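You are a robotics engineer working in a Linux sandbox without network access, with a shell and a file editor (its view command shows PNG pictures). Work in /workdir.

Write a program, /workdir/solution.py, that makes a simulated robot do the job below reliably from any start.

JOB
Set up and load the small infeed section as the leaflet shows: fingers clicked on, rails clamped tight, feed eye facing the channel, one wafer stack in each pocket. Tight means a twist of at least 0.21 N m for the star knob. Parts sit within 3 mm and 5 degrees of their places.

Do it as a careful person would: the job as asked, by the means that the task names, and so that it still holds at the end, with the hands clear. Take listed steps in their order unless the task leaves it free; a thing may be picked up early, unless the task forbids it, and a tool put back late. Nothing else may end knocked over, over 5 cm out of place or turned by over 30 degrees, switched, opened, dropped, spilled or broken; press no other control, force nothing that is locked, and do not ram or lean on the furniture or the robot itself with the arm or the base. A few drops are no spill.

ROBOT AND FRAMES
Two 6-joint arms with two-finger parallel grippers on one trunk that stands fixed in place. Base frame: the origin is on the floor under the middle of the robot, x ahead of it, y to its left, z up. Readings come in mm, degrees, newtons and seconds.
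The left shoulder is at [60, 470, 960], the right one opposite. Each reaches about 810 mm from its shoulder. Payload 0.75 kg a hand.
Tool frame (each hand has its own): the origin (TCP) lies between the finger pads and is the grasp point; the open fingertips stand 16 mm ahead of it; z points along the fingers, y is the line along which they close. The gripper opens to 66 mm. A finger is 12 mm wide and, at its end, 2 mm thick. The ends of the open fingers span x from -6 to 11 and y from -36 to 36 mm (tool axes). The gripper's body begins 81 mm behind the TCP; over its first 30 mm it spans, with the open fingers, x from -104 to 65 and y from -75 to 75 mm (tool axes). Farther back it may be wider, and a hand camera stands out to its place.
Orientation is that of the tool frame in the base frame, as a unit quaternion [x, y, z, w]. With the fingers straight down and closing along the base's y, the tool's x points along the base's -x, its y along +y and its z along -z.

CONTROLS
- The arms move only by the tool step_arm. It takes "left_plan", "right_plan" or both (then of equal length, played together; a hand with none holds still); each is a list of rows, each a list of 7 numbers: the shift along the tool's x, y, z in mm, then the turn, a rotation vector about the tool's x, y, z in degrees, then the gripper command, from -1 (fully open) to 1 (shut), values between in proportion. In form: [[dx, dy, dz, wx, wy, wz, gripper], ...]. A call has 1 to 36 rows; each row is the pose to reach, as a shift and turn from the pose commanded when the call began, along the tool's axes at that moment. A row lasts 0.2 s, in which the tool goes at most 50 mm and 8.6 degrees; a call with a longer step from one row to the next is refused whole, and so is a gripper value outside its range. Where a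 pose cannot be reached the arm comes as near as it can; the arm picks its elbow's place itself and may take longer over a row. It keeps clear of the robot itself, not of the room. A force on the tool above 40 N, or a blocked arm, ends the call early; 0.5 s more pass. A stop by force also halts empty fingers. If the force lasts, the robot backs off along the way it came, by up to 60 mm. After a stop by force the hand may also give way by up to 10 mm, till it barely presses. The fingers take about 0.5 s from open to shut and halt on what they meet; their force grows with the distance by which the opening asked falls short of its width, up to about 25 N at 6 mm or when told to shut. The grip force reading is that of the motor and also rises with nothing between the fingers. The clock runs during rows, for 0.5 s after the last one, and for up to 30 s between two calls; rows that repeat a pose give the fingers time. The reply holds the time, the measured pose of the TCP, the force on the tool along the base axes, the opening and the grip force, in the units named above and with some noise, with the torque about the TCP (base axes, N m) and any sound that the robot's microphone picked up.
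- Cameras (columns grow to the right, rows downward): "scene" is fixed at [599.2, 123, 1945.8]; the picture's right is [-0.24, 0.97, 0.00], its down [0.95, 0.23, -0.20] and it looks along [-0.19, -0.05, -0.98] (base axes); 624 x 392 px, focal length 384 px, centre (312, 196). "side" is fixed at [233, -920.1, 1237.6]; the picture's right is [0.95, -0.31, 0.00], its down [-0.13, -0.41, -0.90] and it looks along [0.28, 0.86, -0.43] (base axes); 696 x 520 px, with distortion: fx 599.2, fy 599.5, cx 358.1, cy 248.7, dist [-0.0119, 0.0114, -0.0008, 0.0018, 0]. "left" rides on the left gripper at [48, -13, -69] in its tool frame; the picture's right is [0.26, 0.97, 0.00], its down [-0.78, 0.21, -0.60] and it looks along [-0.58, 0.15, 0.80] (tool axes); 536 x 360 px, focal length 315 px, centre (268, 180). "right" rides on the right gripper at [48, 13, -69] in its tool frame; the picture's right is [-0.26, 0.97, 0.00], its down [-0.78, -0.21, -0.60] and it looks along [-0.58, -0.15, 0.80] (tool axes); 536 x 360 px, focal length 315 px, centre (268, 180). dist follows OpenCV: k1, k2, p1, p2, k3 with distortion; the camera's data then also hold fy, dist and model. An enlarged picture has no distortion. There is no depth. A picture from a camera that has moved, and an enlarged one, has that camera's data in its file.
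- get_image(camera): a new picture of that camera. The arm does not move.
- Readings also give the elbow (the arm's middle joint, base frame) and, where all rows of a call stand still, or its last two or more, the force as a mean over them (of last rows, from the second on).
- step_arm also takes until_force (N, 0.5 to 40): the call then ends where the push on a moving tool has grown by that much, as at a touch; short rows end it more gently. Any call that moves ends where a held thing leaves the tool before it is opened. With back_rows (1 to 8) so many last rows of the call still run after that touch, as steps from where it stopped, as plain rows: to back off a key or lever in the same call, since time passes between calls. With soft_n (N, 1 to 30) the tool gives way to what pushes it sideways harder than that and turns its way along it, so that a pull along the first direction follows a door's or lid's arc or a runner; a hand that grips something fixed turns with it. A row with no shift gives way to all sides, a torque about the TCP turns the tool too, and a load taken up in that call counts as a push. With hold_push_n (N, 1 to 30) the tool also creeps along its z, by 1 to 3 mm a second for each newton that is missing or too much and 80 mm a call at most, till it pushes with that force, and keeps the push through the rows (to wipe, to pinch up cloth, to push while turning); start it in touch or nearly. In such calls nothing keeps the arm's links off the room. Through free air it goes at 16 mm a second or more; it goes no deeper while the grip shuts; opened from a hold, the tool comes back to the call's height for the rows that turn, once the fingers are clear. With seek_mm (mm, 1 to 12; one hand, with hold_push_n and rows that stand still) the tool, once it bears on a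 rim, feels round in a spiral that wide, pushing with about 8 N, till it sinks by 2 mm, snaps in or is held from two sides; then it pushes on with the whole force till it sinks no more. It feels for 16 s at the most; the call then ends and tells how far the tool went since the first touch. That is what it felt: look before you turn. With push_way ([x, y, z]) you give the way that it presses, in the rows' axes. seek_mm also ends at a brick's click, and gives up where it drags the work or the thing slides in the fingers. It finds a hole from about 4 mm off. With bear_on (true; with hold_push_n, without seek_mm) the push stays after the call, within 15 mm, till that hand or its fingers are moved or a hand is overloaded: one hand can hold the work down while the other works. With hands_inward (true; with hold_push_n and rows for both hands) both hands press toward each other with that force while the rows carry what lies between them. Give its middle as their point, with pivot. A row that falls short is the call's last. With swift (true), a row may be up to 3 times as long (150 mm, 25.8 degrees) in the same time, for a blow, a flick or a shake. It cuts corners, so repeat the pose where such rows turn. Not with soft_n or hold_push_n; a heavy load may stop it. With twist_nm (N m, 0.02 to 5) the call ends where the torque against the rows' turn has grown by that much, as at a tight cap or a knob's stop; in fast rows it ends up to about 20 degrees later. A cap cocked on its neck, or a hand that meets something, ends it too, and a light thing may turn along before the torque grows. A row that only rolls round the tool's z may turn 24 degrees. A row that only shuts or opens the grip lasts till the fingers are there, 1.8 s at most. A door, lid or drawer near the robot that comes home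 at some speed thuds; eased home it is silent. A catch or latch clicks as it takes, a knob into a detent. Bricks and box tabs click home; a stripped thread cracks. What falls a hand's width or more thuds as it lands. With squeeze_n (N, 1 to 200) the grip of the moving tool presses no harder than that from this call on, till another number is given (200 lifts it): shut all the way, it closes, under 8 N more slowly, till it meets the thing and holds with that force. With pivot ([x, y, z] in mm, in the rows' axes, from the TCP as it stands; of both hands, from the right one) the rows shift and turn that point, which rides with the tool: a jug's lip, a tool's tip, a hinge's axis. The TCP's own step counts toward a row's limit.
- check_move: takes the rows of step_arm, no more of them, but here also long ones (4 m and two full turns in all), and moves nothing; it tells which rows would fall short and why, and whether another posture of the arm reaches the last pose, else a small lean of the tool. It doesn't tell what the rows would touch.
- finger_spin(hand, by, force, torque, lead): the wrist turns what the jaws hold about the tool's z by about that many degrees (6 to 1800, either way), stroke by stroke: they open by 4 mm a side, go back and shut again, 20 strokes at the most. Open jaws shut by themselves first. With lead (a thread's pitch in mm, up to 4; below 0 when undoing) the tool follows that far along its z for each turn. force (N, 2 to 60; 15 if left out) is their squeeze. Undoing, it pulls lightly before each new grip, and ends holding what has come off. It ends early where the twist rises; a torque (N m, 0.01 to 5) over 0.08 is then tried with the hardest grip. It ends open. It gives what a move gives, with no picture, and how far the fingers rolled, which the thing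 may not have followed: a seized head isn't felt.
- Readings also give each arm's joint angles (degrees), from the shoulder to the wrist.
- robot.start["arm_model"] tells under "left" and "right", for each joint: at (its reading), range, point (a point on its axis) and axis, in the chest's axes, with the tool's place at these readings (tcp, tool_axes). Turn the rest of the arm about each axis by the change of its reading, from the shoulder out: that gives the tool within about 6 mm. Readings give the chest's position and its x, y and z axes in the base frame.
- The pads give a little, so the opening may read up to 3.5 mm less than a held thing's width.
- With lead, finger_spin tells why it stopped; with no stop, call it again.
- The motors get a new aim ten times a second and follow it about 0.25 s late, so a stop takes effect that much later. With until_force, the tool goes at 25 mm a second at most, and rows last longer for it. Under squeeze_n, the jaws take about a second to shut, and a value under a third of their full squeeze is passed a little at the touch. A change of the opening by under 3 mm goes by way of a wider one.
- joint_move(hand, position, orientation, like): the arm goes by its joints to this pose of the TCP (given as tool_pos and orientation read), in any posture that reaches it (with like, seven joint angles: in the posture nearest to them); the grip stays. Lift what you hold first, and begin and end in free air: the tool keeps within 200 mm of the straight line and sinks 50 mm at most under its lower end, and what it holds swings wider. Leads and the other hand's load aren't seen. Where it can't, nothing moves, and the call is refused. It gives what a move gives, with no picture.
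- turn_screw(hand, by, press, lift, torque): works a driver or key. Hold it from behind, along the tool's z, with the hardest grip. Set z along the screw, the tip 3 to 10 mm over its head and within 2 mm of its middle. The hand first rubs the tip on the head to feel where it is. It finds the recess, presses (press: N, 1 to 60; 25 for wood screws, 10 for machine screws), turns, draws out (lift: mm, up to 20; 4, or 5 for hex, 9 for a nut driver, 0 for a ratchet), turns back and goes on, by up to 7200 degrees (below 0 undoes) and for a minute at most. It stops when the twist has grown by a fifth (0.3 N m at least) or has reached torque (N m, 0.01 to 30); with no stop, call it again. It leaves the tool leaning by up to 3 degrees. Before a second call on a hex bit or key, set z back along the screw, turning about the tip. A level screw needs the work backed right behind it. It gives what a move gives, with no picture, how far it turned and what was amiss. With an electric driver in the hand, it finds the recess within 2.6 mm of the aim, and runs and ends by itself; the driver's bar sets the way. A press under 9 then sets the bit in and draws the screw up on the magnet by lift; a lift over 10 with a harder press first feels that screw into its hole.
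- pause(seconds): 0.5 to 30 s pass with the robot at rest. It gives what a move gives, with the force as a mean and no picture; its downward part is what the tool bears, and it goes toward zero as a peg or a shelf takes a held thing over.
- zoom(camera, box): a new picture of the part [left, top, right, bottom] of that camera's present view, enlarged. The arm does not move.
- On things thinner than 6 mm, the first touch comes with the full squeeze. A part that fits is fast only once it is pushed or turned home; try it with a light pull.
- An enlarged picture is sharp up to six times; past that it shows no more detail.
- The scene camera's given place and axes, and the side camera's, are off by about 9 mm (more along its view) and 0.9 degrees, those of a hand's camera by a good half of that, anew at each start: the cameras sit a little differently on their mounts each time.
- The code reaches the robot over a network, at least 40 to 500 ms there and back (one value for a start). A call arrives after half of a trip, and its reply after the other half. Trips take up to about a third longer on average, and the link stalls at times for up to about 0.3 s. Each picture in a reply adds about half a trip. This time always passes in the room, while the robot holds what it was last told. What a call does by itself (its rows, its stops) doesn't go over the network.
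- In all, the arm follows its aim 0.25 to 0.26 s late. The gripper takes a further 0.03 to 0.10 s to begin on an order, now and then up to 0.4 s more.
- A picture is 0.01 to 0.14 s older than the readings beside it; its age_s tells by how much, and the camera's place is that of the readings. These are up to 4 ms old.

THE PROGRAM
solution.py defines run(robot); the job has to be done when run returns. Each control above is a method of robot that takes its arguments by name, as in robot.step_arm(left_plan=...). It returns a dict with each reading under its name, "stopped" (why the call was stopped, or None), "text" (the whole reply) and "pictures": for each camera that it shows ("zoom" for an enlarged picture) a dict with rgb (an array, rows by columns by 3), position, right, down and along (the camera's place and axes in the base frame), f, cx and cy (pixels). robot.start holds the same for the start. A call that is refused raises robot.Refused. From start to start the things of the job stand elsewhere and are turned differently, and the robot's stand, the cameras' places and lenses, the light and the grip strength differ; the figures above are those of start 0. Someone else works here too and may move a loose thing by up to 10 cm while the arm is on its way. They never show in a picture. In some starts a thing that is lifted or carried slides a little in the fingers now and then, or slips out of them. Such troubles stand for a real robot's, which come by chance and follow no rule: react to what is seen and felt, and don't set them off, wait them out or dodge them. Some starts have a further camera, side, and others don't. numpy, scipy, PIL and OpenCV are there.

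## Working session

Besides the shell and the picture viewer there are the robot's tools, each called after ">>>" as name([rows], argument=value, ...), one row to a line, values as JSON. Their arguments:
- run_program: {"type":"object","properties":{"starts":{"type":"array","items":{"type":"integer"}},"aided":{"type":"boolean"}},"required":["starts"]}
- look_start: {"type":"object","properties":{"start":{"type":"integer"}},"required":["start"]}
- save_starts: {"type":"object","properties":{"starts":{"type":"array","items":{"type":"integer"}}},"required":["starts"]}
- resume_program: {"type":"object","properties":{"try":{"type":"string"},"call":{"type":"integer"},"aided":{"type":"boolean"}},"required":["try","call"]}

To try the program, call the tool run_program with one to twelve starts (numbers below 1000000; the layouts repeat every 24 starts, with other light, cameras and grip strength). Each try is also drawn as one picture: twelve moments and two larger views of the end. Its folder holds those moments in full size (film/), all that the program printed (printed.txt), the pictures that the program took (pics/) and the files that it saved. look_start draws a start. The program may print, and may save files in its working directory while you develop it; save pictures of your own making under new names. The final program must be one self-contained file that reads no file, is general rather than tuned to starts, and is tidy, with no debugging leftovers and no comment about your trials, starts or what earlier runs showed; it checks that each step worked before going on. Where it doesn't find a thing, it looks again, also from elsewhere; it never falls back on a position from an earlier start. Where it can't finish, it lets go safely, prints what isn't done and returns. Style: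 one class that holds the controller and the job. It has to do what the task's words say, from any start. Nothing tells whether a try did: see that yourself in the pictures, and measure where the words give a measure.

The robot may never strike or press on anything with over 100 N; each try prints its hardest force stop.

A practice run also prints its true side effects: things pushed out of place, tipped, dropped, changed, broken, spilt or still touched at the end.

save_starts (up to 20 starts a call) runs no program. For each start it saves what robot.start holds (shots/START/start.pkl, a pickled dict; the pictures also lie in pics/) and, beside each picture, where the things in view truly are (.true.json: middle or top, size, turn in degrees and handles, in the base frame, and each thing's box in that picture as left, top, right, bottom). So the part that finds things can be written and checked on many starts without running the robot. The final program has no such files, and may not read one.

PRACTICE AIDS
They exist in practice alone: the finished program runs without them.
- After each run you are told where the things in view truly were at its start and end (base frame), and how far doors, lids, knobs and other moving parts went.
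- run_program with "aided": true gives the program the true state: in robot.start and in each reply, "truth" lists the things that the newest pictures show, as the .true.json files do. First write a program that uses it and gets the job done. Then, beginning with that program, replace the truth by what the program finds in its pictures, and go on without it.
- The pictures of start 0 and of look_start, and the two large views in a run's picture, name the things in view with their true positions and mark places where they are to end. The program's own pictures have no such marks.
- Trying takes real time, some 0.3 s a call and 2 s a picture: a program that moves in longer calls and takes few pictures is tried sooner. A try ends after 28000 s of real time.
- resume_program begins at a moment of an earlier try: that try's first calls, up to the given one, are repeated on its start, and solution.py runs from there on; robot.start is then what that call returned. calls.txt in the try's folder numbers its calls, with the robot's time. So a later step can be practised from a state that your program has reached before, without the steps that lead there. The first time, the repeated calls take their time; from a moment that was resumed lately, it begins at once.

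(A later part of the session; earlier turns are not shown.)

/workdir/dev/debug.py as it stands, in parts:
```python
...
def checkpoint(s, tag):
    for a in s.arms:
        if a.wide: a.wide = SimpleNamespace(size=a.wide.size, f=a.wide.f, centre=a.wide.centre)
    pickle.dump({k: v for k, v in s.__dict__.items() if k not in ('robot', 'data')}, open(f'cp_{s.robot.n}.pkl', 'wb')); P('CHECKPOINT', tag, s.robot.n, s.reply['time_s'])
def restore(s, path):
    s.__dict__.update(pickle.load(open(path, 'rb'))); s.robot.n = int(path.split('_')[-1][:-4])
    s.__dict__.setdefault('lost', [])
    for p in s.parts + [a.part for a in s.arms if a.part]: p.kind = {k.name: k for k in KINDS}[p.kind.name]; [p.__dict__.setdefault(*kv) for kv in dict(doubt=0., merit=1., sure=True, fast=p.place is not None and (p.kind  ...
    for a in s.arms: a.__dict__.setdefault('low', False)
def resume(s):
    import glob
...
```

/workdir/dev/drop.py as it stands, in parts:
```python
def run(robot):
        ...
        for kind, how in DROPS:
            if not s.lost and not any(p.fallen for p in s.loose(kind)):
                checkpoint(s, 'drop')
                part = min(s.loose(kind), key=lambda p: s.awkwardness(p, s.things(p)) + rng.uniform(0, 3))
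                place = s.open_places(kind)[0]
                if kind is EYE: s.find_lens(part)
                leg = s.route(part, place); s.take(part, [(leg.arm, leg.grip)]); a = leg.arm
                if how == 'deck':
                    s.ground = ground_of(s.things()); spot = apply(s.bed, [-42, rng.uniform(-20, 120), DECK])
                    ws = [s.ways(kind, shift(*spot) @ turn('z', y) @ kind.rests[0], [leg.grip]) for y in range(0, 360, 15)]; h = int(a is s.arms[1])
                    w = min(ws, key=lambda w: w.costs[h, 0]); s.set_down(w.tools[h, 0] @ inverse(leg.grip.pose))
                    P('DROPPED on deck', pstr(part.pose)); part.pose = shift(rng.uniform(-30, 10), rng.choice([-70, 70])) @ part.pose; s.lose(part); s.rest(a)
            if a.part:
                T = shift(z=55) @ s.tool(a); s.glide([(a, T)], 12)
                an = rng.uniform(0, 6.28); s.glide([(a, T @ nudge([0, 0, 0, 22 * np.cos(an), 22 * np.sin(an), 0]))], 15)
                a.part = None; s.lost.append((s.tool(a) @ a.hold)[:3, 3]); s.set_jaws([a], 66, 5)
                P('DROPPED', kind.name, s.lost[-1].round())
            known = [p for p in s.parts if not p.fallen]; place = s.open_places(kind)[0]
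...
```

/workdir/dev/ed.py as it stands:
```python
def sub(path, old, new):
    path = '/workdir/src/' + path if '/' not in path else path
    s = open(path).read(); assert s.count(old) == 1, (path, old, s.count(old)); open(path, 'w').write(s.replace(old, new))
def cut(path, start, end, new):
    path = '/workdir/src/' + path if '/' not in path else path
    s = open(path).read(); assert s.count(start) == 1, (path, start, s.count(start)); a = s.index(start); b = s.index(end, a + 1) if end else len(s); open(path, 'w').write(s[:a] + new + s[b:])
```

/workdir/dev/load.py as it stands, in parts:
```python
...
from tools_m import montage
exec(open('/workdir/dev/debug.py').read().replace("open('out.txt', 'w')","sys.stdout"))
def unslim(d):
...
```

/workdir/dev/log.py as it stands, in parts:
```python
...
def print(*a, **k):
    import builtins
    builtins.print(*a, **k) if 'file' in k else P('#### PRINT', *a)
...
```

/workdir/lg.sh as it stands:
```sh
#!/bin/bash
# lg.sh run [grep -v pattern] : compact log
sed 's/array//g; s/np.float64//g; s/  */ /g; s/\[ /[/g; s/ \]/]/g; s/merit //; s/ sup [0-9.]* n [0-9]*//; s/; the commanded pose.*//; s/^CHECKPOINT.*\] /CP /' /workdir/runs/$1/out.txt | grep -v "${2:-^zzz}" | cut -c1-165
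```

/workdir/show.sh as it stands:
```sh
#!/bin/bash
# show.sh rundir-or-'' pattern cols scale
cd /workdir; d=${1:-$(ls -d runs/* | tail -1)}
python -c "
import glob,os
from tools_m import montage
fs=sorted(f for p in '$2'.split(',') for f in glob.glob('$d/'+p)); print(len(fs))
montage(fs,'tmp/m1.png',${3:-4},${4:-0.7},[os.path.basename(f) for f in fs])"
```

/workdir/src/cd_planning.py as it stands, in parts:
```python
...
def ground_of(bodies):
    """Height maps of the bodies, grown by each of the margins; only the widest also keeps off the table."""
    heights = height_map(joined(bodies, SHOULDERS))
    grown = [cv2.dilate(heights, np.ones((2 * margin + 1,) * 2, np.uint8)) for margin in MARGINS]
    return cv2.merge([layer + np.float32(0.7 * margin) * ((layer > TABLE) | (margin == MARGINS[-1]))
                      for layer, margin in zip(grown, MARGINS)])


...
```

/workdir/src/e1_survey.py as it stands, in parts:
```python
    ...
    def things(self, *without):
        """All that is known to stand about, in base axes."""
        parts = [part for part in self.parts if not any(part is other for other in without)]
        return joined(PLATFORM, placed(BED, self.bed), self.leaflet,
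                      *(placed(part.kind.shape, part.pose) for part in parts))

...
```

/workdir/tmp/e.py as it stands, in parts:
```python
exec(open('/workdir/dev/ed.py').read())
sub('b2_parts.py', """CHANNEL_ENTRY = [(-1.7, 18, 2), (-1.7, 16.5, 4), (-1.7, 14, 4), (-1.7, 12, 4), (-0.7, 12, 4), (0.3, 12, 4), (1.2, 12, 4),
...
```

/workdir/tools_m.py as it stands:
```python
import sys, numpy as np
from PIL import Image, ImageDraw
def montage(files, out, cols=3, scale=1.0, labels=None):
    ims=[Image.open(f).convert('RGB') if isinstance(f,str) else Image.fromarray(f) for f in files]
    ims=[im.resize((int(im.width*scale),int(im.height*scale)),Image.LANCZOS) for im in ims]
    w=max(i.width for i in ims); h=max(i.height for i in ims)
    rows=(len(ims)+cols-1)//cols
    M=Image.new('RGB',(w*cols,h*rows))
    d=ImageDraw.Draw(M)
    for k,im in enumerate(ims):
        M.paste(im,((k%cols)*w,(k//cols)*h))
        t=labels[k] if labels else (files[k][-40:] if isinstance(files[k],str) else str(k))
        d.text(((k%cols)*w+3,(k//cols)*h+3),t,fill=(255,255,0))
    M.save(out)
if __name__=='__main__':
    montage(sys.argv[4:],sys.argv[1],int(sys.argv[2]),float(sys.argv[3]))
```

```bash
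cd /workdir && for d in runs/0[0-3]*; do ls $d/cp_*.pkl 2>/dev/null | sort -t_ -k3 -n | tail -n +3 | xargs -r rm; done; for n in 26 27 28 29 33 48 53; do ls runs/042_start$n/cp_*.pkl | sort -t_ -k3 -n | awk 'NR%4!=1' | xargs rm; done; df -h /workdir | tail -1
python - <<'E'
exec(open('/workdir/dev/ed.py').read())
sub('/workdir/dev/debug.py', "if k not in ('robot', 'data')}", "if k not in ('robot', 'data', 'ground')}")
sub('/workdir/dev/debug.py', "    for a in s.arms: a.__dict__.setdefault('low', False)\n", "    s.ground = ground_of(s.things())\n")
E
./lg.sh 042_start96 '^ *rub\|^ swing\|withdraw' | sed -n '/rail/,$p' | head -75 | cut -c1-170
```

```text
/dev/vda        252G   23G   60G  28% /
 locate v002 r rail True 0.96 [378.3 -30.6 749.] yaw 87.1 tilt 0.2 moved [1.8 -0. 0.] TRUE d [1.3 3.4 0.] 1.1 t0 
 locate v003 r rail True 0.82 [459.9 13.8 749.3] yaw 90.1 tilt 0.0 moved [-1.6 -0.7 0.4] TRUE d [0.9 3.8 0.3] 0.1 t0 
 locate v004 r stack False 0.83 [410.6 -341.6 763.9] yaw 90.0 tilt 0.0 moved [0. 0. 0.] TRUE d [5.6 5.4 -0.1] -1.0 t0 
 locate v005 r stack True 0.96 [483.1 -364.6 763.9] yaw 114.2 tilt 0.0 moved [0.5 1. 0.] TRUE d [5.1 4.4 -0.1] 3.2 t0 
 locate v006 r stack True 0.87 [581.5 -310.1 763.8] yaw 139.7 tilt 0.0 moved [-1.1 -0.5 -0.2] TRUE d [3.5 4.9 -0.2] 2.7 t0 
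 locate v007 r stack True 0.92 [674.6 -366.5 763.9] yaw 167.6 tilt 0.0 moved [-2. 1.1 0.] TRUE d [1.6 6.5 -0.1] 1.6 t0 
 locate v008 r stack True 0.93 [778. -303.7 763.8] yaw 30.6 tilt 0.0 moved [-0.6 -0.1 -0.2] TRUE d [4. 8.3 -0.2] 2.6 t0 
 locate v009 r finger False 0.26 [424.6 -323.6 764.3] yaw 0.0 tilt 0.0 moved [0. 0. 0.] 
 locate v010 r finger True 0.88 [520.6 20.5 764.8] yaw 70.2 tilt 0.1 moved [-0.1 0.1 0.4] TRUE d [0.6 4.5 0.8] 2.2 t0 
 scan v001 [61 144] right [393. -306. 1065.] missing [6, 0, 4, 1, 2] cpu 5.6
 locate v012 l eye True 0.91 [425.2 407.2 757.5] yaw 14.3 tilt 0.1 moved [0.6 -1.2 1.5] [0. 0. -0.17 -0.18] 
 locate v013 l knob True 0.90 [372.3 391.4 754.] yaw 35.5 tilt 0.1 moved [-0.4 -1. 1.1] TRUE d [-0.7 2.4 1.] 0.3 t0 
 locate v014 l knob True 0.89 [451.2 303.3 754.3] yaw 33.0 tilt 0.1 moved [0.5 0.9 1.4] 
 locate v015 l knob True 0.88 [480.4 364.1 753.8] yaw -3.2 tilt 0.0 moved [-0.2 -0.3 0.8] 
 locate v016 l knob True 0.94 [619.8 555.8 753.4] yaw 34.0 tilt 0.1 moved [1.2 1.4 0.5] 
 locate v017 l finger True 0.85 [376.1 478. 764.2] yaw 34.9 tilt 0.1 moved [-0.5 -0.4 -0.1] TRUE d [-1.9 4. 0.2] -0.1 t0 
 locate v018 l finger True 0.87 [386.1 339.9 764.4] yaw 129.2 tilt 0.1 moved [-0.5 -0.5 0.1] TRUE d [-0.9 2.9 0.4] 0.2 t0 
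 locate v019 l finger True 0.84 [654.9 358.7 764.4] yaw 101.0 tilt 0.1 moved [0.2 0.3 0.1] TRUE d [-0.1 5.7 0.4] 1.0 t0 
 locate v020 l finger True 0.88 [695.1 300.9 763.8] yaw 62.3 tilt 0.1 moved [0.5 0.5 -0.5] TRUE d [1.1 5.9 -0.2] 1.3 t0 
 locate v021 l finger True 0.94 [745.1 419.3 765.2] yaw 25.2 tilt 0.1 moved [-1.5 -1.1 0.9] TRUE d [-0.9 5.3 1.2] 0.2 t0 
 scan v011 [74 158] left [382. 255. 1057.] missing [1, 0, 0, 0, 2] cpu 6.7
 locate v023 l finger True 0.92 [516.4 498.6 764.4] yaw 12.1 tilt 0.1 moved [-0.3 0.2 0.1] TRUE d [-0.6 2.6 0.4] 0.1 t0 
 scan v022 [77 170] left [520. 447. 1064.] missing [0, 0, 0, 0, 2] cpu 0.8
 locate v025 r stack True 0.90 [409.8 -344.3 764.2] yaw 90.4 tilt 0.0 moved [-0.8 -0.7 0.3] TRUE d [4.8 2.7 0.2] -0.6 t0 
 locate v026 r stack True 0.91 [453.5 -474.7 764.] yaw 131.6 tilt 0.0 moved [0.9 0.9 0.] TRUE d [5.5 3.3 -0.] -1.4 t0 
 scan v024 [82 179] right [375. -381. 1062.] missing [0, 0, 0, 0, 0] cpu 1.6
bed [82 179] [606.9 34.3 739.9] yaw 0.4 tilt 0.1 leaflet [127.93 -36.56 -0.16] [([0.41, 0.36, -0.64, -2.01, 1.14, 3.23]), ([0.58, 0.21, -0.21, -0.95, -1.27, -2.97])]
CP 82 179.0
 ROUTE [82 179] finger [516. 499. 764.] left tilt 50 head -78 w 10.0 [0. 0. 12.] -> 0 [607. 34. 795.] tilt 50 head -180 [0.5 2.57]
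 locate v027 l finger True 0.90 [515.3 499.2 764.5] yaw -168.4 tilt 0.1 moved [-1.1 0.6 0.1] TRUE d [-1.7 3.2 0.5] -0.4 t0 
 take [92 206] [(8.9, 33.2, ([-0.4, -0. , -0.8, -0.2, 0.1, -0.2]))]
 bed v028 True 0.93 273 local [0.44 -0.39 0.37] learnt [0.26 -0.19 0.28]
 held v029 8.9 0.86 [-1. -0.2 -0.2 0.4 1.2 0.2] 0.88 [-1.1 -0.2 -0.1 0.6 1.3 0.4] TRUE d [1.4 4.4 -0.] -0.6 t1
 lower [101 220] True (([0.4, 0.9, 9.6]), -7.4) -> (([-0.2, 0.1, 3.2]), 3.9)
 ! [103 222] ['heard: snap']
 click [103 222] True 2 [-0.1 0.1 0.9] [-15.7, 17.8, 8.2] pops 0
 locate v030 l finger True 0.88 [606.5 35.1 795.6] yaw 90.2 tilt 0.5 moved [-0.3 0.7 0.5] TRUE d [1.5 5.1 0.6] 0.2 t0 OFF [0.7 0.3 0.5] yaw -0.2 tilt 0.5
CP 107 228.7
 ROUTE [107 229] finger [386. 340. 764.] left tilt 25 head 39 w 10.0 [0. 0. 12.] -> None [417. -66. 764.] tilt 25 head -60 [0.41 0.56]
 locate v031 l finger True 0.93 [386.3 340.3 765.] yaw -50.0 tilt 0.2 moved [0.2 0.4 0.6] TRUE d [-0.7 3.3 1.] 1.0 t0 
 take [116 251] [(8.9, 33.2, ([0.3, 0.2, 0.4, -0.2, 0.2, -0.1]))]
 lower [119 262] True (([-0.5, -0.3, 12.7]), -1.4) -> (([0.8, -0.7, 2.1]), -1.2)
 ROUTE [121 265] finger [417. -66. 764.] right tilt 50 head -60 w 10.0 [0. 0. 12.] -> 1 [607. -44. 795.] tilt 50 head -180 [1.08 1.78]
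 locate v032 r finger True 0.84 [417.5 -66.9 764.5] yaw -149.4 tilt 0.1 moved [0.6 -1.4 0.1] TRUE d [2.5 3.1 0.5] 0.6 t0 
 take [131 290] [(8.9, 32.7, ([1.2, 0.4, -0.1, -0.1, 0.2, -0.1]))]
 bed v033 True 0.86 270 local [0.78 -0.43 -0.15] learnt [0.38 -0.23 -0.02]
 held v034 8.9 0.81 [-0.6 0.1 -1.1 0.4 0.4 -0.1] 0.81 [-0.3 0.2 -1.4 0.6 0.6 -0.5] TRUE d [2. 4.4 -0.3] 0.6 t1
 ! [145 325] ['heard: snap']
 lower [145 325] True (([-0.5, 3. , 9.6]), -2.2) -> (([-0.6, 0.3, 0.3]), -4.9)
 click [146 326] True 1 [-0.6 0.4 0.] [-12.3, -10.2, 5.8] pops 0
 locate v035 r finger True 0.77 [606.9 -43.3 795.2] yaw 90.5 tilt 0.4 moved [-0.5 0.4 0.3] TRUE d [1.9 4.7 0.2] 0.5 t0 OFF [0.4 0.5 0.3] yaw 0.1 tilt 0.4
CP 150 332.7
 ROUTE [150 333] finger [655. 359. 764.] left tilt 30 head 11 w 10.0 [0. 0. 12.] -> 2 [606. 112. 795.] tilt 30 head 0 [0.12 0.69]
 locate v036 l finger True 0.89 [654.4 357. 764.9] yaw -79.0 tilt 0.1 moved [-0.5 -1.8 0.4] TRUE d [-0.6 4. 0.9] 1.0 t0 
 take [158 355] [(8.9, 33.2, ([0.5, 0.1, 0. , 0.2, 0.2, 0.1]))]
 bed v037 True 0.88 210 local [0.3 0.26 -0.1] learnt [0.1 0.11 -0.]
 held v038 8.9 0.92 [0.1 -0.1 0.1 -0.2 -0.9 -0.2] 0.92 [0.8 -0.4 -1. -0.8 -1.9 -0.5] TRUE d [0.5 3.8 -0.6] 0.6 t1
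 lower [167 371] True (([-0.9, 1.2, 10.3]), -2.8) -> (([0.4, -0.2, 3.3]), -0.9)
 ! [169 374] ['heard: snap']
 click [169 374] True 2 [0.1 0. 0.2] [-17.1, 12.4, 7.8] pops 0
 locate v039 l finger True 0.87 [605.3 112.1 795.9] yaw -88.7 tilt 1.2 moved [-0.8 -0.4 0.9] TRUE d [0.3 4.1 0.9] 1.3 t0 OFF [-0.4 0.8 0.9] yaw -179.1 tilt 1.2
CP 173 380.6
 ROUTE [173 381] finger [376. 478. 764.] left tilt 35 head 35 w 15.0 [0. 0. 12.] -> None [417. -75. 764.] tilt 35 head 150 [0.11 1.08]
 locate v040 l finger True 0.77 [376.6 476.2 764.1] yaw 35.6 tilt 0.1 moved [0.4 -1.7 -0.1] TRUE d [-1.4 2.2 0.1] 0.6 t0 
 take [179 396] [(13.9, 33.3, ([-0. , -0.3, -0.6, 0.1, -0.1, 0.]))]
 lower [183 413] True (([-0.7, 1.3, 11.7]), -0.9) -> (([0.6, -0.1, 1.]), -1.6)
 ROUTE [185 417] finger [417. -75. 764.] right tilt 30 head 60 w 10.0 [0. 0. 12.] -> 3 [608. -122. 795.] tilt 30 head 0 [0.65 0.68]
 locate v041 r finger True 0.89 [417.2 -75.5 765.1] yaw -30.1 tilt 0.1 moved [0.5 0. 0.8] TRUE d [2.2 5.5 1.1] 0.9 t0 
 take [194 441] [(8.9, 33.2, ([-1.1, -0. , -0.4, -0.1, -0. , 0.2]))]
 bed v042 True 0.83 185 local [-0.05 -0.05 0.11] learnt [-0.02 -0.04 0.02]
 held v043 8.9 0.87 [0.5 -0.1 -0.6 0.2 0.7 0.9] 0.88 [-0. -0.1 -0.8 0.2 2.3 1.3] TRUE d [3.5 3.6 -0.4] 0.6 t0
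 lower [202 458] True (([0.3, 0.7, 11.3]), -0.9) -> (([-0.6, -0.2, 4.1]), -0.2)
 ! [203 459] ['heard: snap']
 click [203 459] True 1 [0.4 -0. 2.5] [-15.4, -10.2, 6.0] pops 0
 locate v044 r finger True 0.87 [607.3 -121.5 795.4] yaw -89.4 tilt 0.9 moved [-0.6 -0. 0.6] TRUE d [2.3 4.5 0.4] -0.4 t0 OFF [-0. 0.6 0.6] yaw -179.8 tilt 0.9
```

```bash
cd /workdir && ./lg.sh 042_start96 > tmp/l96.txt; sed -n 130,175p tmp/l96.txt | grep -v "withdraw" | cut -c1-150; echo ...; grep -n "^CP\|ROUTE" tmp/l96.txt | awk -F: '$1>175 && $1<600' | grep ROUTE | cut -c1-130 | head -12;  grep -n "ROUTE" tmp/l96.txt | awk -F: '$1>150 && $1<1000' | wc -l
```

```text
 ROUTE [308 690] stack [410. -344. 764.] right tilt 12 head 0 w 52.0 [0. 0. 8.] -> None [387. -366. 764.] tilt 6 head 15 [0.01 0.]
 locate v059 r stack True 0.94 [409.2 -343.4 764.4] yaw -87.0 tilt 12.0 moved [-0.6 0.9 0.2] TRUE d [4.2 3.6 0.4] 2.0 t0 
 take [320 724] [(50.4, 6.1, ([1.3, -0.5, 0.7, 0.1, 0.2, -0.]))]
 lower [323 731] True (([-0.9, 0.2, 11.3]), -2.3) -> (([-0. , 1. , 0.4]), -0.3)
 locate v060 r stack True 0.92 [388.8 -364. 763.9] yaw -74.1 tilt 6.0 moved [2.2 1.7 0.] TRUE d [3.8 3. -0.1] 1.9 t0 
CP 327 736.4
 locate v061 l rail True 0.83 [460.7 13.1 748.9] yaw 89.9 tilt 0.1 moved [0.8 -0.6 -0.5] TRUE d [1.7 3.1 -0.1] -0.1 t0 
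 locate v062 r rail True 0.69 [460.2 13.4 749.] yaw 90.1 tilt 0.0 moved [-0.6 0.2 0.1] TRUE d [1.2 3.4 -0.] 0.1 t0 
 take [342 774] [(40.8, 32.6, ([-0.9, 1.7, -0.6, 0.3, 0. , 1.1])), (41.8, 32.8, ([0.3, 0.6, -0. , -0.2, 0.2, -0.8]))]
 ! [343 778] ['stopped in row 15 (right hand): the held thing left the tool
#### PRINT Trying again: the rail slipped out of the right hand
CP 345 779.2
 lower [352 792] True (([-0.4, -0.2, 11.1]), -2.8) -> (([0.5, -1.2, 3.3]), 2.3)
 locate v063 l rail False 0.20 [460.2 13.4 749.] yaw 90.1 tilt 0.0 moved [0. 0. 0.] TRUE d [-18.8 4.4 -2.] -4.9 t6 
 take [360 818] [(66.0, 0.1, ([-0.2, 1.4, -45.1, -0.1, 0.3, 0.2])), (56.9, 0.0, ([-58. , 60.2, -414. , 35. , 33.2, 70.5]))]
#### PRINT Trying again: the rail is no longer where it was
CP 360 818.1
 locate v065 l rail False 0.30 [491.8 -95.7 748.9] yaw 96.0 tilt 0.0 moved [0. 0. 0.] 
 scan v064 [365 829] left [483. 132. 985.] missing [0, 1, 0, 0, 0] cpu 1.3
 locate v067 l rail True 0.63 [479.7 13.8 745.6] yaw 95.3 tilt 0.2 moved [-2.1 4.6 -3.3] TRUE d [0.7 4.8 -5.4] 0.3 t6 
 scan v066 [369 835] left [507. 129. 982.] missing [0, 0, 0, 0, 0] cpu 1.3
 ROUTE [369 835] stack [389. -364. 764.] right tilt 0 head 16 w 52.0 [0. 0. 8.] -> None [387. -366. 764.] tilt 6 head 15 [0. 0.]
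 locate v068 r stack True 0.91 [388.8 -364. 764.1] yaw -74.2 tilt 0.0 moved [-0.1 0. 0.2] TRUE d [3.8 3. 0.1] 1.8 t0 
 take [379 868] [(50.4, 6.1, ([-0.7, 0.2, -0.2, -0. , -0.2, 0.]))]
 lower [382 874] True (([-1.6, 0.4, 11.6]), -2.6) -> (([0.9, 0.1, 0.5]), 0.3)
 locate v069 r stack True 0.91 [385. -365.8 763.9] yaw -74.5 tilt 6.0 moved [-1.9 -0. 0.1] TRUE d [4. 3.2 -0.1] 2.5 t0 
CP 386 880.4
 ROUTE [386 880] stack [385. -366. 764.] right tilt 6 head 15 w 52.0 [0. 0. 8.] -> None [387. -366. 764.] tilt 6 head 15 [0. 0.]
 locate v070 r stack True 0.93 [384.8 -365.6 763.9] yaw -74.4 tilt 6.0 moved [-0.1 0.2 -0.] TRUE d [3.8 3.4 -0.1] 2.6 t0 
 take [392 900] [(50.6, 6.1, ([-0.2, 0.3, 0.1, 0.1, 0. , -0.5]))]
 lower [395 906] True (([1.4, 0.2, 12.4]), -3.0) -> (([-0.5, 0.4, -0.1]), -2.1)
 locate v071 r stack True 0.94 [385.7 -365.3 763.9] yaw -74.5 tilt 6.0 moved [-1.1 0.5 -0.] TRUE d [3.7 2.7 -0.1] 2.5 t0 
CP 399 911.3
 ROUTE [399 911] stack [386. -365. 764.] right tilt 6 head 16 w 52.0 [0. 0. 8.] -> None [387. -366. 764.] tilt 6 head 15 [0. 0.]
 locate v072 r stack True 0.92 [385.6 -365.1 763.9] yaw -74.9 tilt 6.0 moved [-0.1 0.1 0.] TRUE d [3.6 2.9 -0.1] 2.1 t0 
 take [407 933] [(50.4, 6.3, ([-0. , -0.5, -0.4, 0.1, 0.1, -0.2]))]
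 lower [410 939] True (([1.3, 0.9, 12.2]), -2.2) -> (([0.6, 0.6, -0.1]), -1.9)
 locate v073 r stack True 0.92 [386.8 -365.1 764.] yaw -74.5 tilt 6.0 moved [-0. 0.6 0.1] TRUE d [3.8 2.9 -0.] 2.5 t0 
CP 414 945.0
 ROUTE [414 945] stack [387. -365. 764.] right tilt 6 head 15 w 52.0 [0. 0. 8.] -> None [387. -366. 764.] tilt 6 head 15 [0. 0.]
...
182: ROUTE [427 976] stack [387. -364. 764.] right tilt 6 head 16 w 52.0 [0. 0. 8.] -> None [387. -366. 764.] tilt 6 head 15 [0. 0
189: ROUTE [443 1011] stack [386. -365. 764.] right tilt 0 head 16 w 52.0 [0. 0. 8.] -> None [387. -366. 764.] tilt 6 head 15 [0. 
196: ROUTE [461 1050] stack [384. -365. 764.] right tilt 0 head 17 w 52.0 [0. 0. 8.] -> None [387. -366. 764.] tilt 6 head 15 [0. 
203: ROUTE [477 1084] stack [389. -364. 764.] right tilt 6 head 15 w 52.0 [0. 0. 8.] -> None [387. -366. 764.] tilt 6 head 15 [0. 
210: ROUTE [493 1118] stack [385. -365. 764.] right tilt 6 head 14 w 52.0 [0. 0. 8.] -> None [387. -366. 764.] tilt 6 head 15 [0. 
217: ROUTE [509 1152] stack [386. -365. 764.] right tilt 6 head 16 w 52.0 [0. 0. 8.] -> None [387. -366. 764.] tilt 6 head 15 [0. 
224: ROUTE [527 1188] stack [386. -364. 764.] right tilt 6 head 15 w 52.0 [0. 0. 8.] -> None [387. -366. 764.] tilt 6 head 15 [0. 
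231: ROUTE [540 1217] stack [388. -365. 764.] right tilt 6 head 14 w 52.0 [0. 0. 8.] -> None [387. -366. 764.] tilt 6 head 15 [0. 
238: ROUTE [558 1253] stack [385. -364. 764.] right tilt 6 head 15 w 52.0 [0. 0. 8.] -> None [387. -366. 764.] tilt 6 head 15 [0. 
245: ROUTE [575 1288] stack [386. -365. 764.] right tilt 6 head 15 w 52.0 [0. 0. 8.] -> None [387. -366. 764.] tilt 6 head 15 [0. 
252: ROUTE [592 1323] stack [387. -364. 764.] right tilt 6 head 15 w 52.0 [0. 0. 8.] -> None [387. -366. 764.] tilt 6 head 15 [0. 
259: ROUTE [610 1360] stack [386. -364. 764.] right tilt 0 head 17 w 52.0 [0. 0. 8.] -> None [387. -366. 764.] tilt 6 head 15 [0. 
107
```

View /workdir/runs/042_start96/film.png

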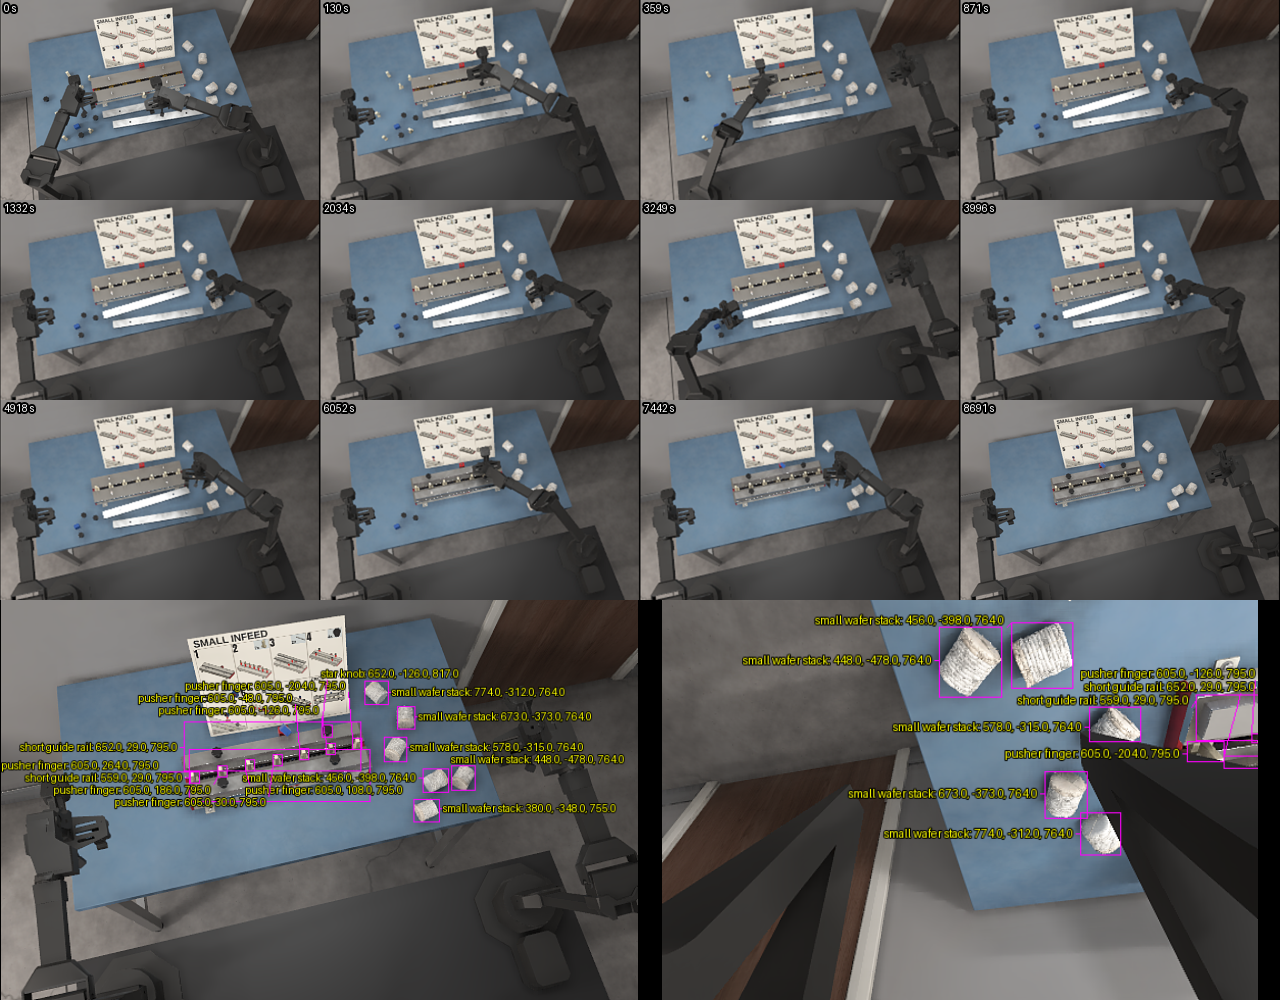

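```bash
cd /workdir && sed -n '1212,1246p' tmp/l96.txt | cut -c1-150; sed -n '975,1020p' tmp/l96.txt | grep -v "withdraw\|rub" | cut -c1-140
```

```text
 ! [3200 6734] ['stopped in row 3 (right hand): the torque grew by the amount asked
 swing [3201 6735] 60..100 -> 66 pace 3.0 z 77.5 [0.4 -0.6 0.3] 28.6 33.0 -0.03
 locate v410 r knob True 0.86 [560.2 -122.9 817.] yaw 46.9 tilt 0.3 moved [-0.2 0.1 0.] OFF [-0.3 -0.2 0.9] yaw 46.7 tilt 0.2
 ! [3210 6746] ['stopped in row 3 (right hand): the torque grew by the amount asked
 swing [3211 6747] 69..87 -> 74 pace 3.0 z 77.5 [0.1 -0.8 -0.6] 28.8 32.7 0.07
 locate v411 r knob True 0.84 [560.2 -123. 817.3] yaw 41.5 tilt 0.3 moved [0. -0.1 0.2] OFF [-0.3 -0.4 1.2] yaw 41.3 tilt 0.3
 withdraw [3215 6753] [41.8] [(43.5, 43.7)]
CP 3215 6752.6
 locate v412 l eye True 0.96 [425.3 407.9 757.3] yaw 14.1 tilt 0.1 moved [-0.4 0.6 -0.] [0. 0. -0.76 -0.78] 
 locate v413 l eye True 0.99 [427. 407. 756.9] yaw 14.3 tilt 0.1 moved [1.7 -0.9 -0.4] [1.4 -0.6 -0.76 -0.78] 
 ROUTE [3223 6774] eye [427. 407. 757.] left tilt 0 head 14 w 27.4 [0. 0. 7.] -> None [426. 44. 756.] tilt 0 head -120 [0.01 0.21]
 locate v414 l eye True 0.96 [425.6 406.9 757.9] yaw 14.2 tilt 0.1 moved [-1.4 -0. 1.] [1.4 -0.6 -1.04 -1.1] 
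 take [3230 6796] [(26.9, 32.7, ([-0.7, -0.1, -0.3, 0.2, -0.1, 0.1]))]
 rub 0.9 (([0.6, 0. , 9.4]), -1.3) -> (([-0.2, 1.9, 4.1]), -2.7)
 rub 0.9 (([1.1, -0.2, 2.9]), -1.8) -> (([0.6, 0.5, 1.4]), -1.4)
 lower [3235 6812] True (([-0.6, 2.1, 14.5]), -2.0) -> (([0.6, 0.5, 1.4]), -1.4)
 withdraw [3237 6816] [26.9] [(41.4, 41.8)]
 ROUTE [3237 6816] eye [426. 44. 756.] right tilt 50 head 97 w 33.2 [2. 2. 14.] -> 0 [690. -7. 819.] tilt 65 head 38 [6.64 27.22]
 locate v415 r eye True 0.87 [426.4 42.9 758.] yaw -118.5 tilt 0.1 moved [0. -0.8 2.2] [2.68 -1.2 -1.04 -1.1] 
 take [3243 6836] [(32.2, 32.4, ([-0.4, -0.3, -0.1, 0.1, 0.2, -0.1]))]
 bed v416 True 0.71 89 local [0.13 -0.05 0.26] learnt [0.06 -0.01 0.11]
 held v417 17.8 0.28 [-1.1 -0.1 -0.3 0.1 -0.1 -0.3] 0.65 [1.6 1. 11.1 -1.6 7. 1.5] 
 lower [3254 6849] True (([0.3, 0.2, 16.2]), -7.0) -> (([-0. , 0.2, 5.3]), 5.9)
 click [3259 6855] False 5 [0.2 0.7 3.7] [7.5, 8.8, 17.9] pops 0
 withdraw [3261 6858] [17.8] [(47.2, 46.8)]
 locate v418 r eye False 0.25 [693.1 -5.2 819.1] yaw -179.8 tilt 0.1 moved [0. 0. 0.] [2.68 -1.2 -1.04 -1.1] OFF [0. 0. 0.] yaw 0.0 tilt 0.0
 locate v419 r eye False 0.29 [693.1 -5.2 819.1] yaw -179.8 tilt 0.1 moved [0. 0. 0.] [2.68 -1.2 -1.04 -1.1] OFF [0. 0. 0.] yaw 0.0 tilt 0.0
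 locate v420 r eye False 0.39 [693.1 -5.2 819.1] yaw -179.8 tilt 0.1 moved [0. 0. 0.] [2.68 -1.2 -1.04 -1.1] OFF [0. 0. 0.] yaw 0.0 tilt 0.0
#### PRINT Trying again: the eye is not true in its place
CP 3277 6874.4
 scan v421 [3280 6882] right [659. -172. 971.] missing [0, 0, 0, 1, 0] cpu 2.6
 scan v422 [3283 6899] left [663. 163. 971.] missing [0, 0, 0, 1, 0] cpu 2.3
 scan v423 [3287 6916] right [551. -79. 969.] missing [0, 0, 0, 1, 0] cpu 1.9
 scan v424 [3291 6922] right [581. -166. 942.] missing [0, 0, 0, 1, 0] cpu 0.8
 scan v425 [3294 6930] right [373. -197. 1058.] missing [0, 0, 0, 1, 0] cpu 0.9
 locate v349 l rail True 0.71 [479.2 13.4 750.6] yaw 95.1 tilt 0.3 moved [-1.1 1. 2.2] TRUE d [0.2 4.4 -0.4] 0.1 t6 
 locate v350 r rail True 0.60 [479.1 3.2 753.6] yaw 95.1 tilt 0.8 moved [-0.1 -10.2 3.1] TRUE d [0.1 -5.8 2.6] 0.1 t6 
 take [2447 5231] [(55.9, 0.1, ([8.8, 2.8, -4.1, 0.5, -0. , -0.1])), (66.0, 0.0, ([-6. , -0.1, -35.3, -0.2, -0.1, 0.6]))]
#### PRINT Trying again: the two hands see the rail in different places
CP 2447 5230.9
 ROUTE [2449 5235] stack [481. -366. 764.] right tilt 6 head 20 w 52.0 [0. 0. 8.] -> None [456. -396. 764.] tilt 0 head 15 [0. 0.5]
 locate v351 r stack True 0.91 [480.7 -366.1 764.3] yaw -70.1 tilt 6.0 moved [-0.3 -0.5 0.4] TRUE d [2.7 2.9 0.3] -1.1 t0 
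 take [2458 5262] [(50.6, 5.5, ([0.2, 0.5, 0.2, -0. , 0. , -0.1]))]
 lower [2461 5269] True (([-0.2, 0.4, 11.1]), -2.4) -> (([0.8, 0.1, 0.9]), 1.3)
 locate v352 r stack True 0.90 [458.8 -395.9 764.4] yaw -75.6 tilt 0.0 moved [2.5 0.3 0.8] TRUE d [2.8 2.1 0.4] -1.6 t0 
CP 2465 5274.7
 locate v353 l rail True 0.75 [479.1 14.5 752.] yaw 95.1 tilt 1.1 moved [0. 11.2 -1.6] TRUE d [0.1 5.5 1.] 0.1 t6 
 locate v354 r rail True 0.62 [478.9 10.7 751.9] yaw 95.2 tilt 1.2 moved [-0.3 -3.7 -0.2] TRUE d [-0.1 1.7 0.9] 0.2 t6 
 ! [2475 5303] ['stopped in row 5 (right hand): the force on the tool passed its limit at 40 N (the readings are from after the stop)
 ! [2477 5306] ['stopped in row 3 (right hand): the force on the tool passed its limit at 50 N (the readings are from after the stop)
 ! [2479 5308] ['stopped in row 3 (right hand): the force on the tool passed its limit at 48 N (the readings are from after the stop)
 ! [2481 5310] ['stopped in row 3 (right hand): the force on the tool passed its limit at 52 N (the readings are from after the stop)
 ! [2483 5313] ['stopped in row 3 (right hand): the force on the tool passed its limit at 52 N (the readings are from after the stop)
 take [2484 5314] [(55.9, 0.0, ([2.9, 2.5, -2.3, 0.1, -0.1, 0.1])), (48.2, 0.0, ([-20.8, -1.9, -15. , -0.4, -1.5, -3.3]))]
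#### PRINT Trying again: the right hand did not get round the rail
CP 2484 5314.3
 locate v355 l rail True 0.79 [479.1 15.3 751.7] yaw 95.2 tilt 1.6 moved [0.2 4.5 -0.2] TRUE d [0.1 6.3 0.7] 0.2 t6 
 locate v356 r rail True 0.66 [479. 1.9 753.4] yaw 95.1 tilt 1.7 moved [-0.1 -13.3 1.7] TRUE d [-0. -7.1 2.4] 0.1 t6 
 take [2496 5354] [(55.9, 0.0, ([11.9, 2.4, -7. , 0.4, 0.1, 0.2])), (65.8, 0.0, ([-7.7, 0.1, -33.7, -0.3, -0.4, 0.1]))]
#### PRINT Trying again: the two hands see the rail in different places
CP 2496 5353.5
 locate v357 l rail True 0.75 [479.1 14.4 752.] yaw 95.2 tilt 2.2 moved [0.1 12.4 -1.4] TRUE d [0.1 5.4 1.] 0.2 t6 
 locate v358 r rail True 0.68 [478.9 9.9 752.7] yaw 95.2 tilt 3.0 moved [-0.2 -4.5 0.8] TRUE d [-0.1 0.9 1.7] 0.2 t6 
 take [2517 5406] [(41.3, 32.9, ([2.8, 2.8, -2.9, 0.4, 0. , 0.3])), (42.0, 32.9, ([0.1, 0.5, 0.1, -0.1, 0.1, -1.1]))]
 bed v359 True 0.87 82 local [-0.02 0.02 0.03] learnt [-0.01 -0.02 -0.01]
 bed v360 True 0.86 105 local [0.33 0.17 0.38] learnt [0.1 0.07 0.16]
 held v361 41.0 0.80 [1. -0.4 2.1 -0.1 -0.5 0.3] 0.82 [0.4 0. 3.4 -1. 0.1 0.] TRUE d [-2.4 5.1 1.7] -0.8 t2
 held v362 41.5 0.81 [1. 0.1 1.6 0.2 -0.8 0.7] 0.83 [0.6 -0.1 2.6 1.7 -0.7 0.7] TRUE d [-3.5 3.7 1.3] 1.1 t2
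 lower [2531 5424] True (([1. , 0.2, 33.4]), -7.0) (([-0. , -1.3, 32.7]), -8.6) -> (([0.7, -0.1, 1.5]), 4.3) (([0.2, -1.4, 0.8]), 5.2)
 locate v363 l rail True 0.79 [653.2 32.9 794.1] yaw 90.2 tilt 0.1 moved [0.4 -1. -0.1] TRUE d [1.2 3.9 -0.9] 0.2 t0 OFF [-1. -0.4 -0.1] yaw
 locate v364 r rail True 0.84 [653.5 33.8 793.7] yaw 90.2 tilt 0.1 moved [0.3 0.9 -0.4] TRUE d [1.5 4.8 -1.3] 0.2 t0 OFF [-0.1 -0.7 -0.5] ya
CP 2537 5432.1
 locate v365 l rail True 1.00 [379.3 -30.2 748.2] yaw 86.7 tilt 0.2 moved [-0.1 -0.4 -0.1] TRUE d [2.3 3.8 -0.8] 0.7 t0 
 locate v366 r rail True 0.77 [378.3 -30.5 750.6] yaw 86.8 tilt 0.2 moved [-1.1 -0.2 2.4] TRUE d [1.3 3.5 1.6] 0.8 t0 
 take [2553 5474] [(39.6, 33.7, ([-0.7, 2.3, 2.6, -0. , -0.2, 0.2])), (39.8, 33.4, ([-0.3, -0.3, -0.2, 0. , -0.2, 0.1]))]
```

```bash
cd /workdir && ./show.sh runs/042_start96 'v415*,v416*,v417*,v418*,v419*,v420*,v353*,v354*,v356*' 3 0.8
```

```text
9
```

View /workdir/tmp/m1.png

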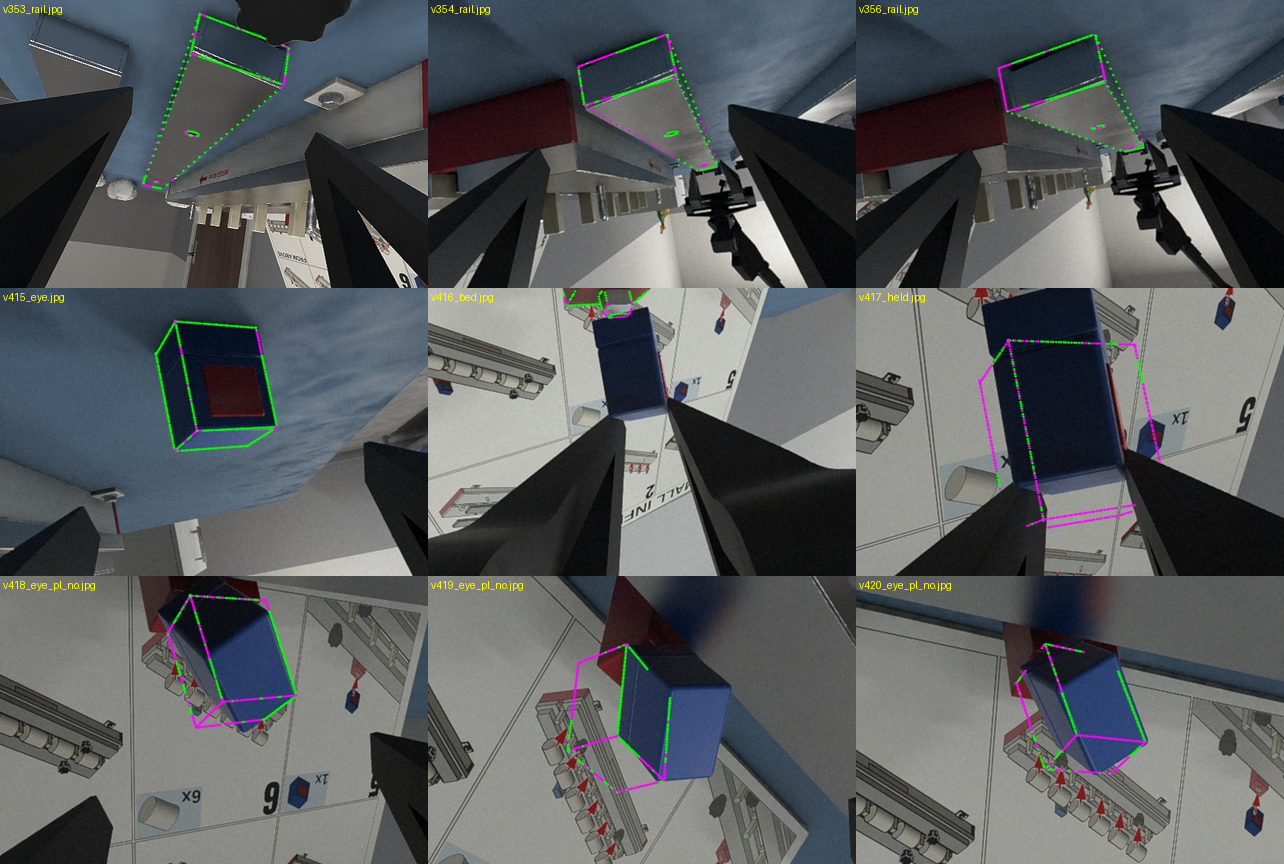

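```bash
cd /workdir; for d in runs/02[89]* runs/03[4-9]* runs/042*; do ./lg.sh $(basename $d) | grep -B3 "slipped out" | grep "take\|left the tool\|slipped\|held v" | sed "s/^/$(basename $d) /; s/ (\[.*//; s/#### PRINT//" | cut -c1-130; done; echo; for d in runs/03[4-9]* runs/042*; do ./lg.sh $(basename $d) | grep "held v" | python -c "
import sys,re
for l in sys.stdin:
    m=re.findall(r'(\d\.\d\d) \[([^]]*)\]',l)
    if len(m)>1 and float(m[1][0])>float(m[0][0])+.1: print('$(basename $d)',l.strip()[:110])"; done
```

```text
028_start12  take [1576 3109] [(51.1, 3.9,
028_start12  ! [1577 3112] ['stopped in row 11 (right hand): the held thing left the tool
028_start12  Trying again: a stack slipped out of the right hand
028_start17  take [879 2130] [(50.5, 3.9,
028_start17  ! [880 2132] ['stopped in row 8 (right hand): the held thing left the tool
028_start17  Trying again: a stack slipped out of the right hand
028_start2  take [894 2275] [(50.9, 3.7,
028_start2  ! [895 2277] ['stopped in row 9 (right hand): the held thing left the tool
028_start2  Trying again: a stack slipped out of the right hand
038_start29  take [391 848] [(39.7, 32.9,
038_start29  ! [392 851] ['stopped in row 12 (right hand): the held thing left the tool
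038_start29  Trying again: the rail slipped out of the right hand
038_start34  take [321 775] [(39.5, 26.6,
038_start34  ! [322 779] ['stopped in row 14 (left hand): the held thing left the tool
038_start34  Trying again: the rail slipped out of the left hand
038_start34  take [348 842] [(39.9, 27.3,
038_start34  ! [349 844] ['stopped in row 11 (right hand): the held thing left the tool
038_start34  Trying again: the rail slipped out of the right hand
038_start34  take [1176 2696] [(50.5, 5.2,
038_start34  ! [1177 2700] ['stopped in row 18 (left hand): the held thing left the tool
038_start34  Trying again: the stack slipped out of the left hand
039_start24  take [156 349] [(32.5, 21.4,
039_start24  held v037 32.5 0.89 [0.4 -0.3 -0.2 0. 1. 1.3] 0.90 [0.3 -0.1 -0.1 1.7 1.2 2.2] 
039_start24  mishap the eye slipped out of the right hand
042_start26  take [992 2406] [(50.3, 5.3,
042_start26  ! [993 2408] ['stopped in row 8 (right hand): the held thing left the tool
042_start26  Trying again: the stack slipped out of the right hand
042_start27  take [343 875] [(39.8, 26.9,
042_start27  ! [344 878] ['stopped in row 9 (right hand): the held thing left the tool
042_start27  Trying again: the rail slipped out of the right hand
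042_start96  take [342 774] [(40.8, 32.6,
042_start96  ! [343 778] ['stopped in row 15 (right hand): the held thing left the tool
042_start96  Trying again: the rail slipped out of the right hand

034_start13 held v069 39.8 0.66 [0.3 -0. 1.1 0.2 0.6 -0.1] 0.78 [7.5 0. -2.1 -0.1 0.6 0.1] TRUE d [-2.8 9.7 0.1] 0.9 t0
034_start16 held v128 26.9 0.76 [-0.8 0. 0.7 0. -0.3 -0.3] 0.90 [-1.2 0.2 2.1 -0.2 2.2 -0.5]
034_start16 held v141 50.4 0.78 [0.2 -0. 0.9 0.1 0.1 0.5] 0.89 [0. -0.3 3. -0.7 0.5 2.] TRUE d [2.7 -3.4 -0.5] -2.0 t31
034_start5 held v115 9.0 0.74 [-0.2 -0.2 -0.6 0.3 0.5 0.9] 0.91 [0.8 0.1 -3.3 0.6 -0.6 1.2] TRUE d [2.1 6.2 1.7] -0.4 t1
035_start10 held v113 39.5 0.64 [-0.1 -0.1 -0.9 0.2 -0.8 -0.3] 0.86 [-4.9 -0.1 -1.1 0.1 -0.9 -0.3] TRUE d [-7.3 -1.3 2.1] 
035_start18 held v138 50.4 0.69 [1.3 0. 1.5 -0.1 0.6 0.3] 0.89 [0.1 0.5 4.7 1. -1.4 0.8] TRUE d [7.7 -7.3 1.9] -1.9 t28
035_start18 held v147 50.8 0.71 [1.5 0.1 1.5 -0. 0.6 0.3] 0.94 [0.8 0.3 8.7 -0.5 -1.5 -0.4] TRUE d [8.3 -5.6 0.6] -1.4 t12
038_start34 held v046 13.7 0.65 [0.6 -0.5 -0.3 0.8 0.4 -1.6] 0.83 [2.6 -0.1 -6.8 -1.1 -1.2 -0.3] TRUE d [-6.9 -1.2 -1.1] -
038_start34 held v147 50.5 0.71 [0. -0. 0.3 -0.1 0. -0.5] 0.89 [-0.7 -0. 3.8 -0.4 0.5 -1.3] TRUE d [-4.1 -0.7 -2.6] 1.3 t4
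038_start38 held v140 50.5 0.71 [-0.7 0.1 -0.7 -0.2 -0.4 0.6] 0.87 [-1.5 -0.3 2.4 0.1 -4.3 0.4] TRUE d [-2. -5. 0.4] -1.9 
038_start38 held v158 50.5 0.77 [1.2 0.4 0.8 -0.2 0.6 0.4] 0.92 [0.6 0.1 3.5 0.8 0.9 0.3] TRUE d [-3.7 -5. -0.9] -0.6 t114
039_start48 held v037 32.3 0.75 [0.1 0. -0.3 -0.1 0.9 0.2] 0.93 [-0.4 -0. 0.2 0.7 5.3 0.9]
042_start26 held v089 28.5 0.81 [-0.1 0.8 1.7 0.2 0.1 0.4] 0.92 [-0.5 0.6 2.9 0.6 1.3 -0.]
042_start29 held v042 9.0 0.65 [-0.2 -0.3 0.8 -1. -0.2 -0.1] 0.76 [-0.2 -0.2 1.8 -1. 2. -0.] TRUE d [2. 4.8 2.1] -0.3 t3
042_start29 held v146 50.6 0.77 [0.8 0.2 0.9 0.1 0.5 0.4] 0.88 [-0.7 -0. 4.2 0.6 -0.5 -0.4] TRUE d [2.1 1.5 1.4] 0.8 t1
042_start48 held v123 28.5 0.81 [-0.2 0.3 -0.6 -0.3 0.1 -0.1] 0.92 [0.2 0.5 -1. -0.6 -0.7 -0.]
042_start48 held v144 50.5 0.71 [-0.3 -0.3 0. -0.3 -0.2 0.2] 0.84 [-0.6 -0.2 3. -1.5 -1. -1.] TRUE d [1.5 3. -0.9] -0.6 t6
042_start48 held v149 50.5 0.74 [1.8 0.2 0.7 -0.1 1. 0.2] 0.90 [-0.2 -0.1 2.5 0.7 -0.7 0.2] TRUE d [0.6 1.9 -1.9] -1.3 t24
042_start53 held v131 50.4 0.81 [1.3 0.5 1.6 -0.1 0.6 0.9] 0.92 [0.4 0.3 3.4 0.8 0.2 1.8] TRUE d [1. 3.3 1.7] -2.2 t56
042_start53 held v141 50.4 0.73 [0.7 0.2 0.8 0.1 0.5 0.3] 0.90 [-0.8 -0.1 3.6 0.9 1.9 1.5] TRUE d [2. 2.5 0.8] -2.4 t19
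042_start96 held v417 17.8 0.28 [-1.1 -0.1 -0.3 0.1 -0.1 -0.3] 0.65 [1.6 1. 11.1 -1.6 7. 1.5]
```

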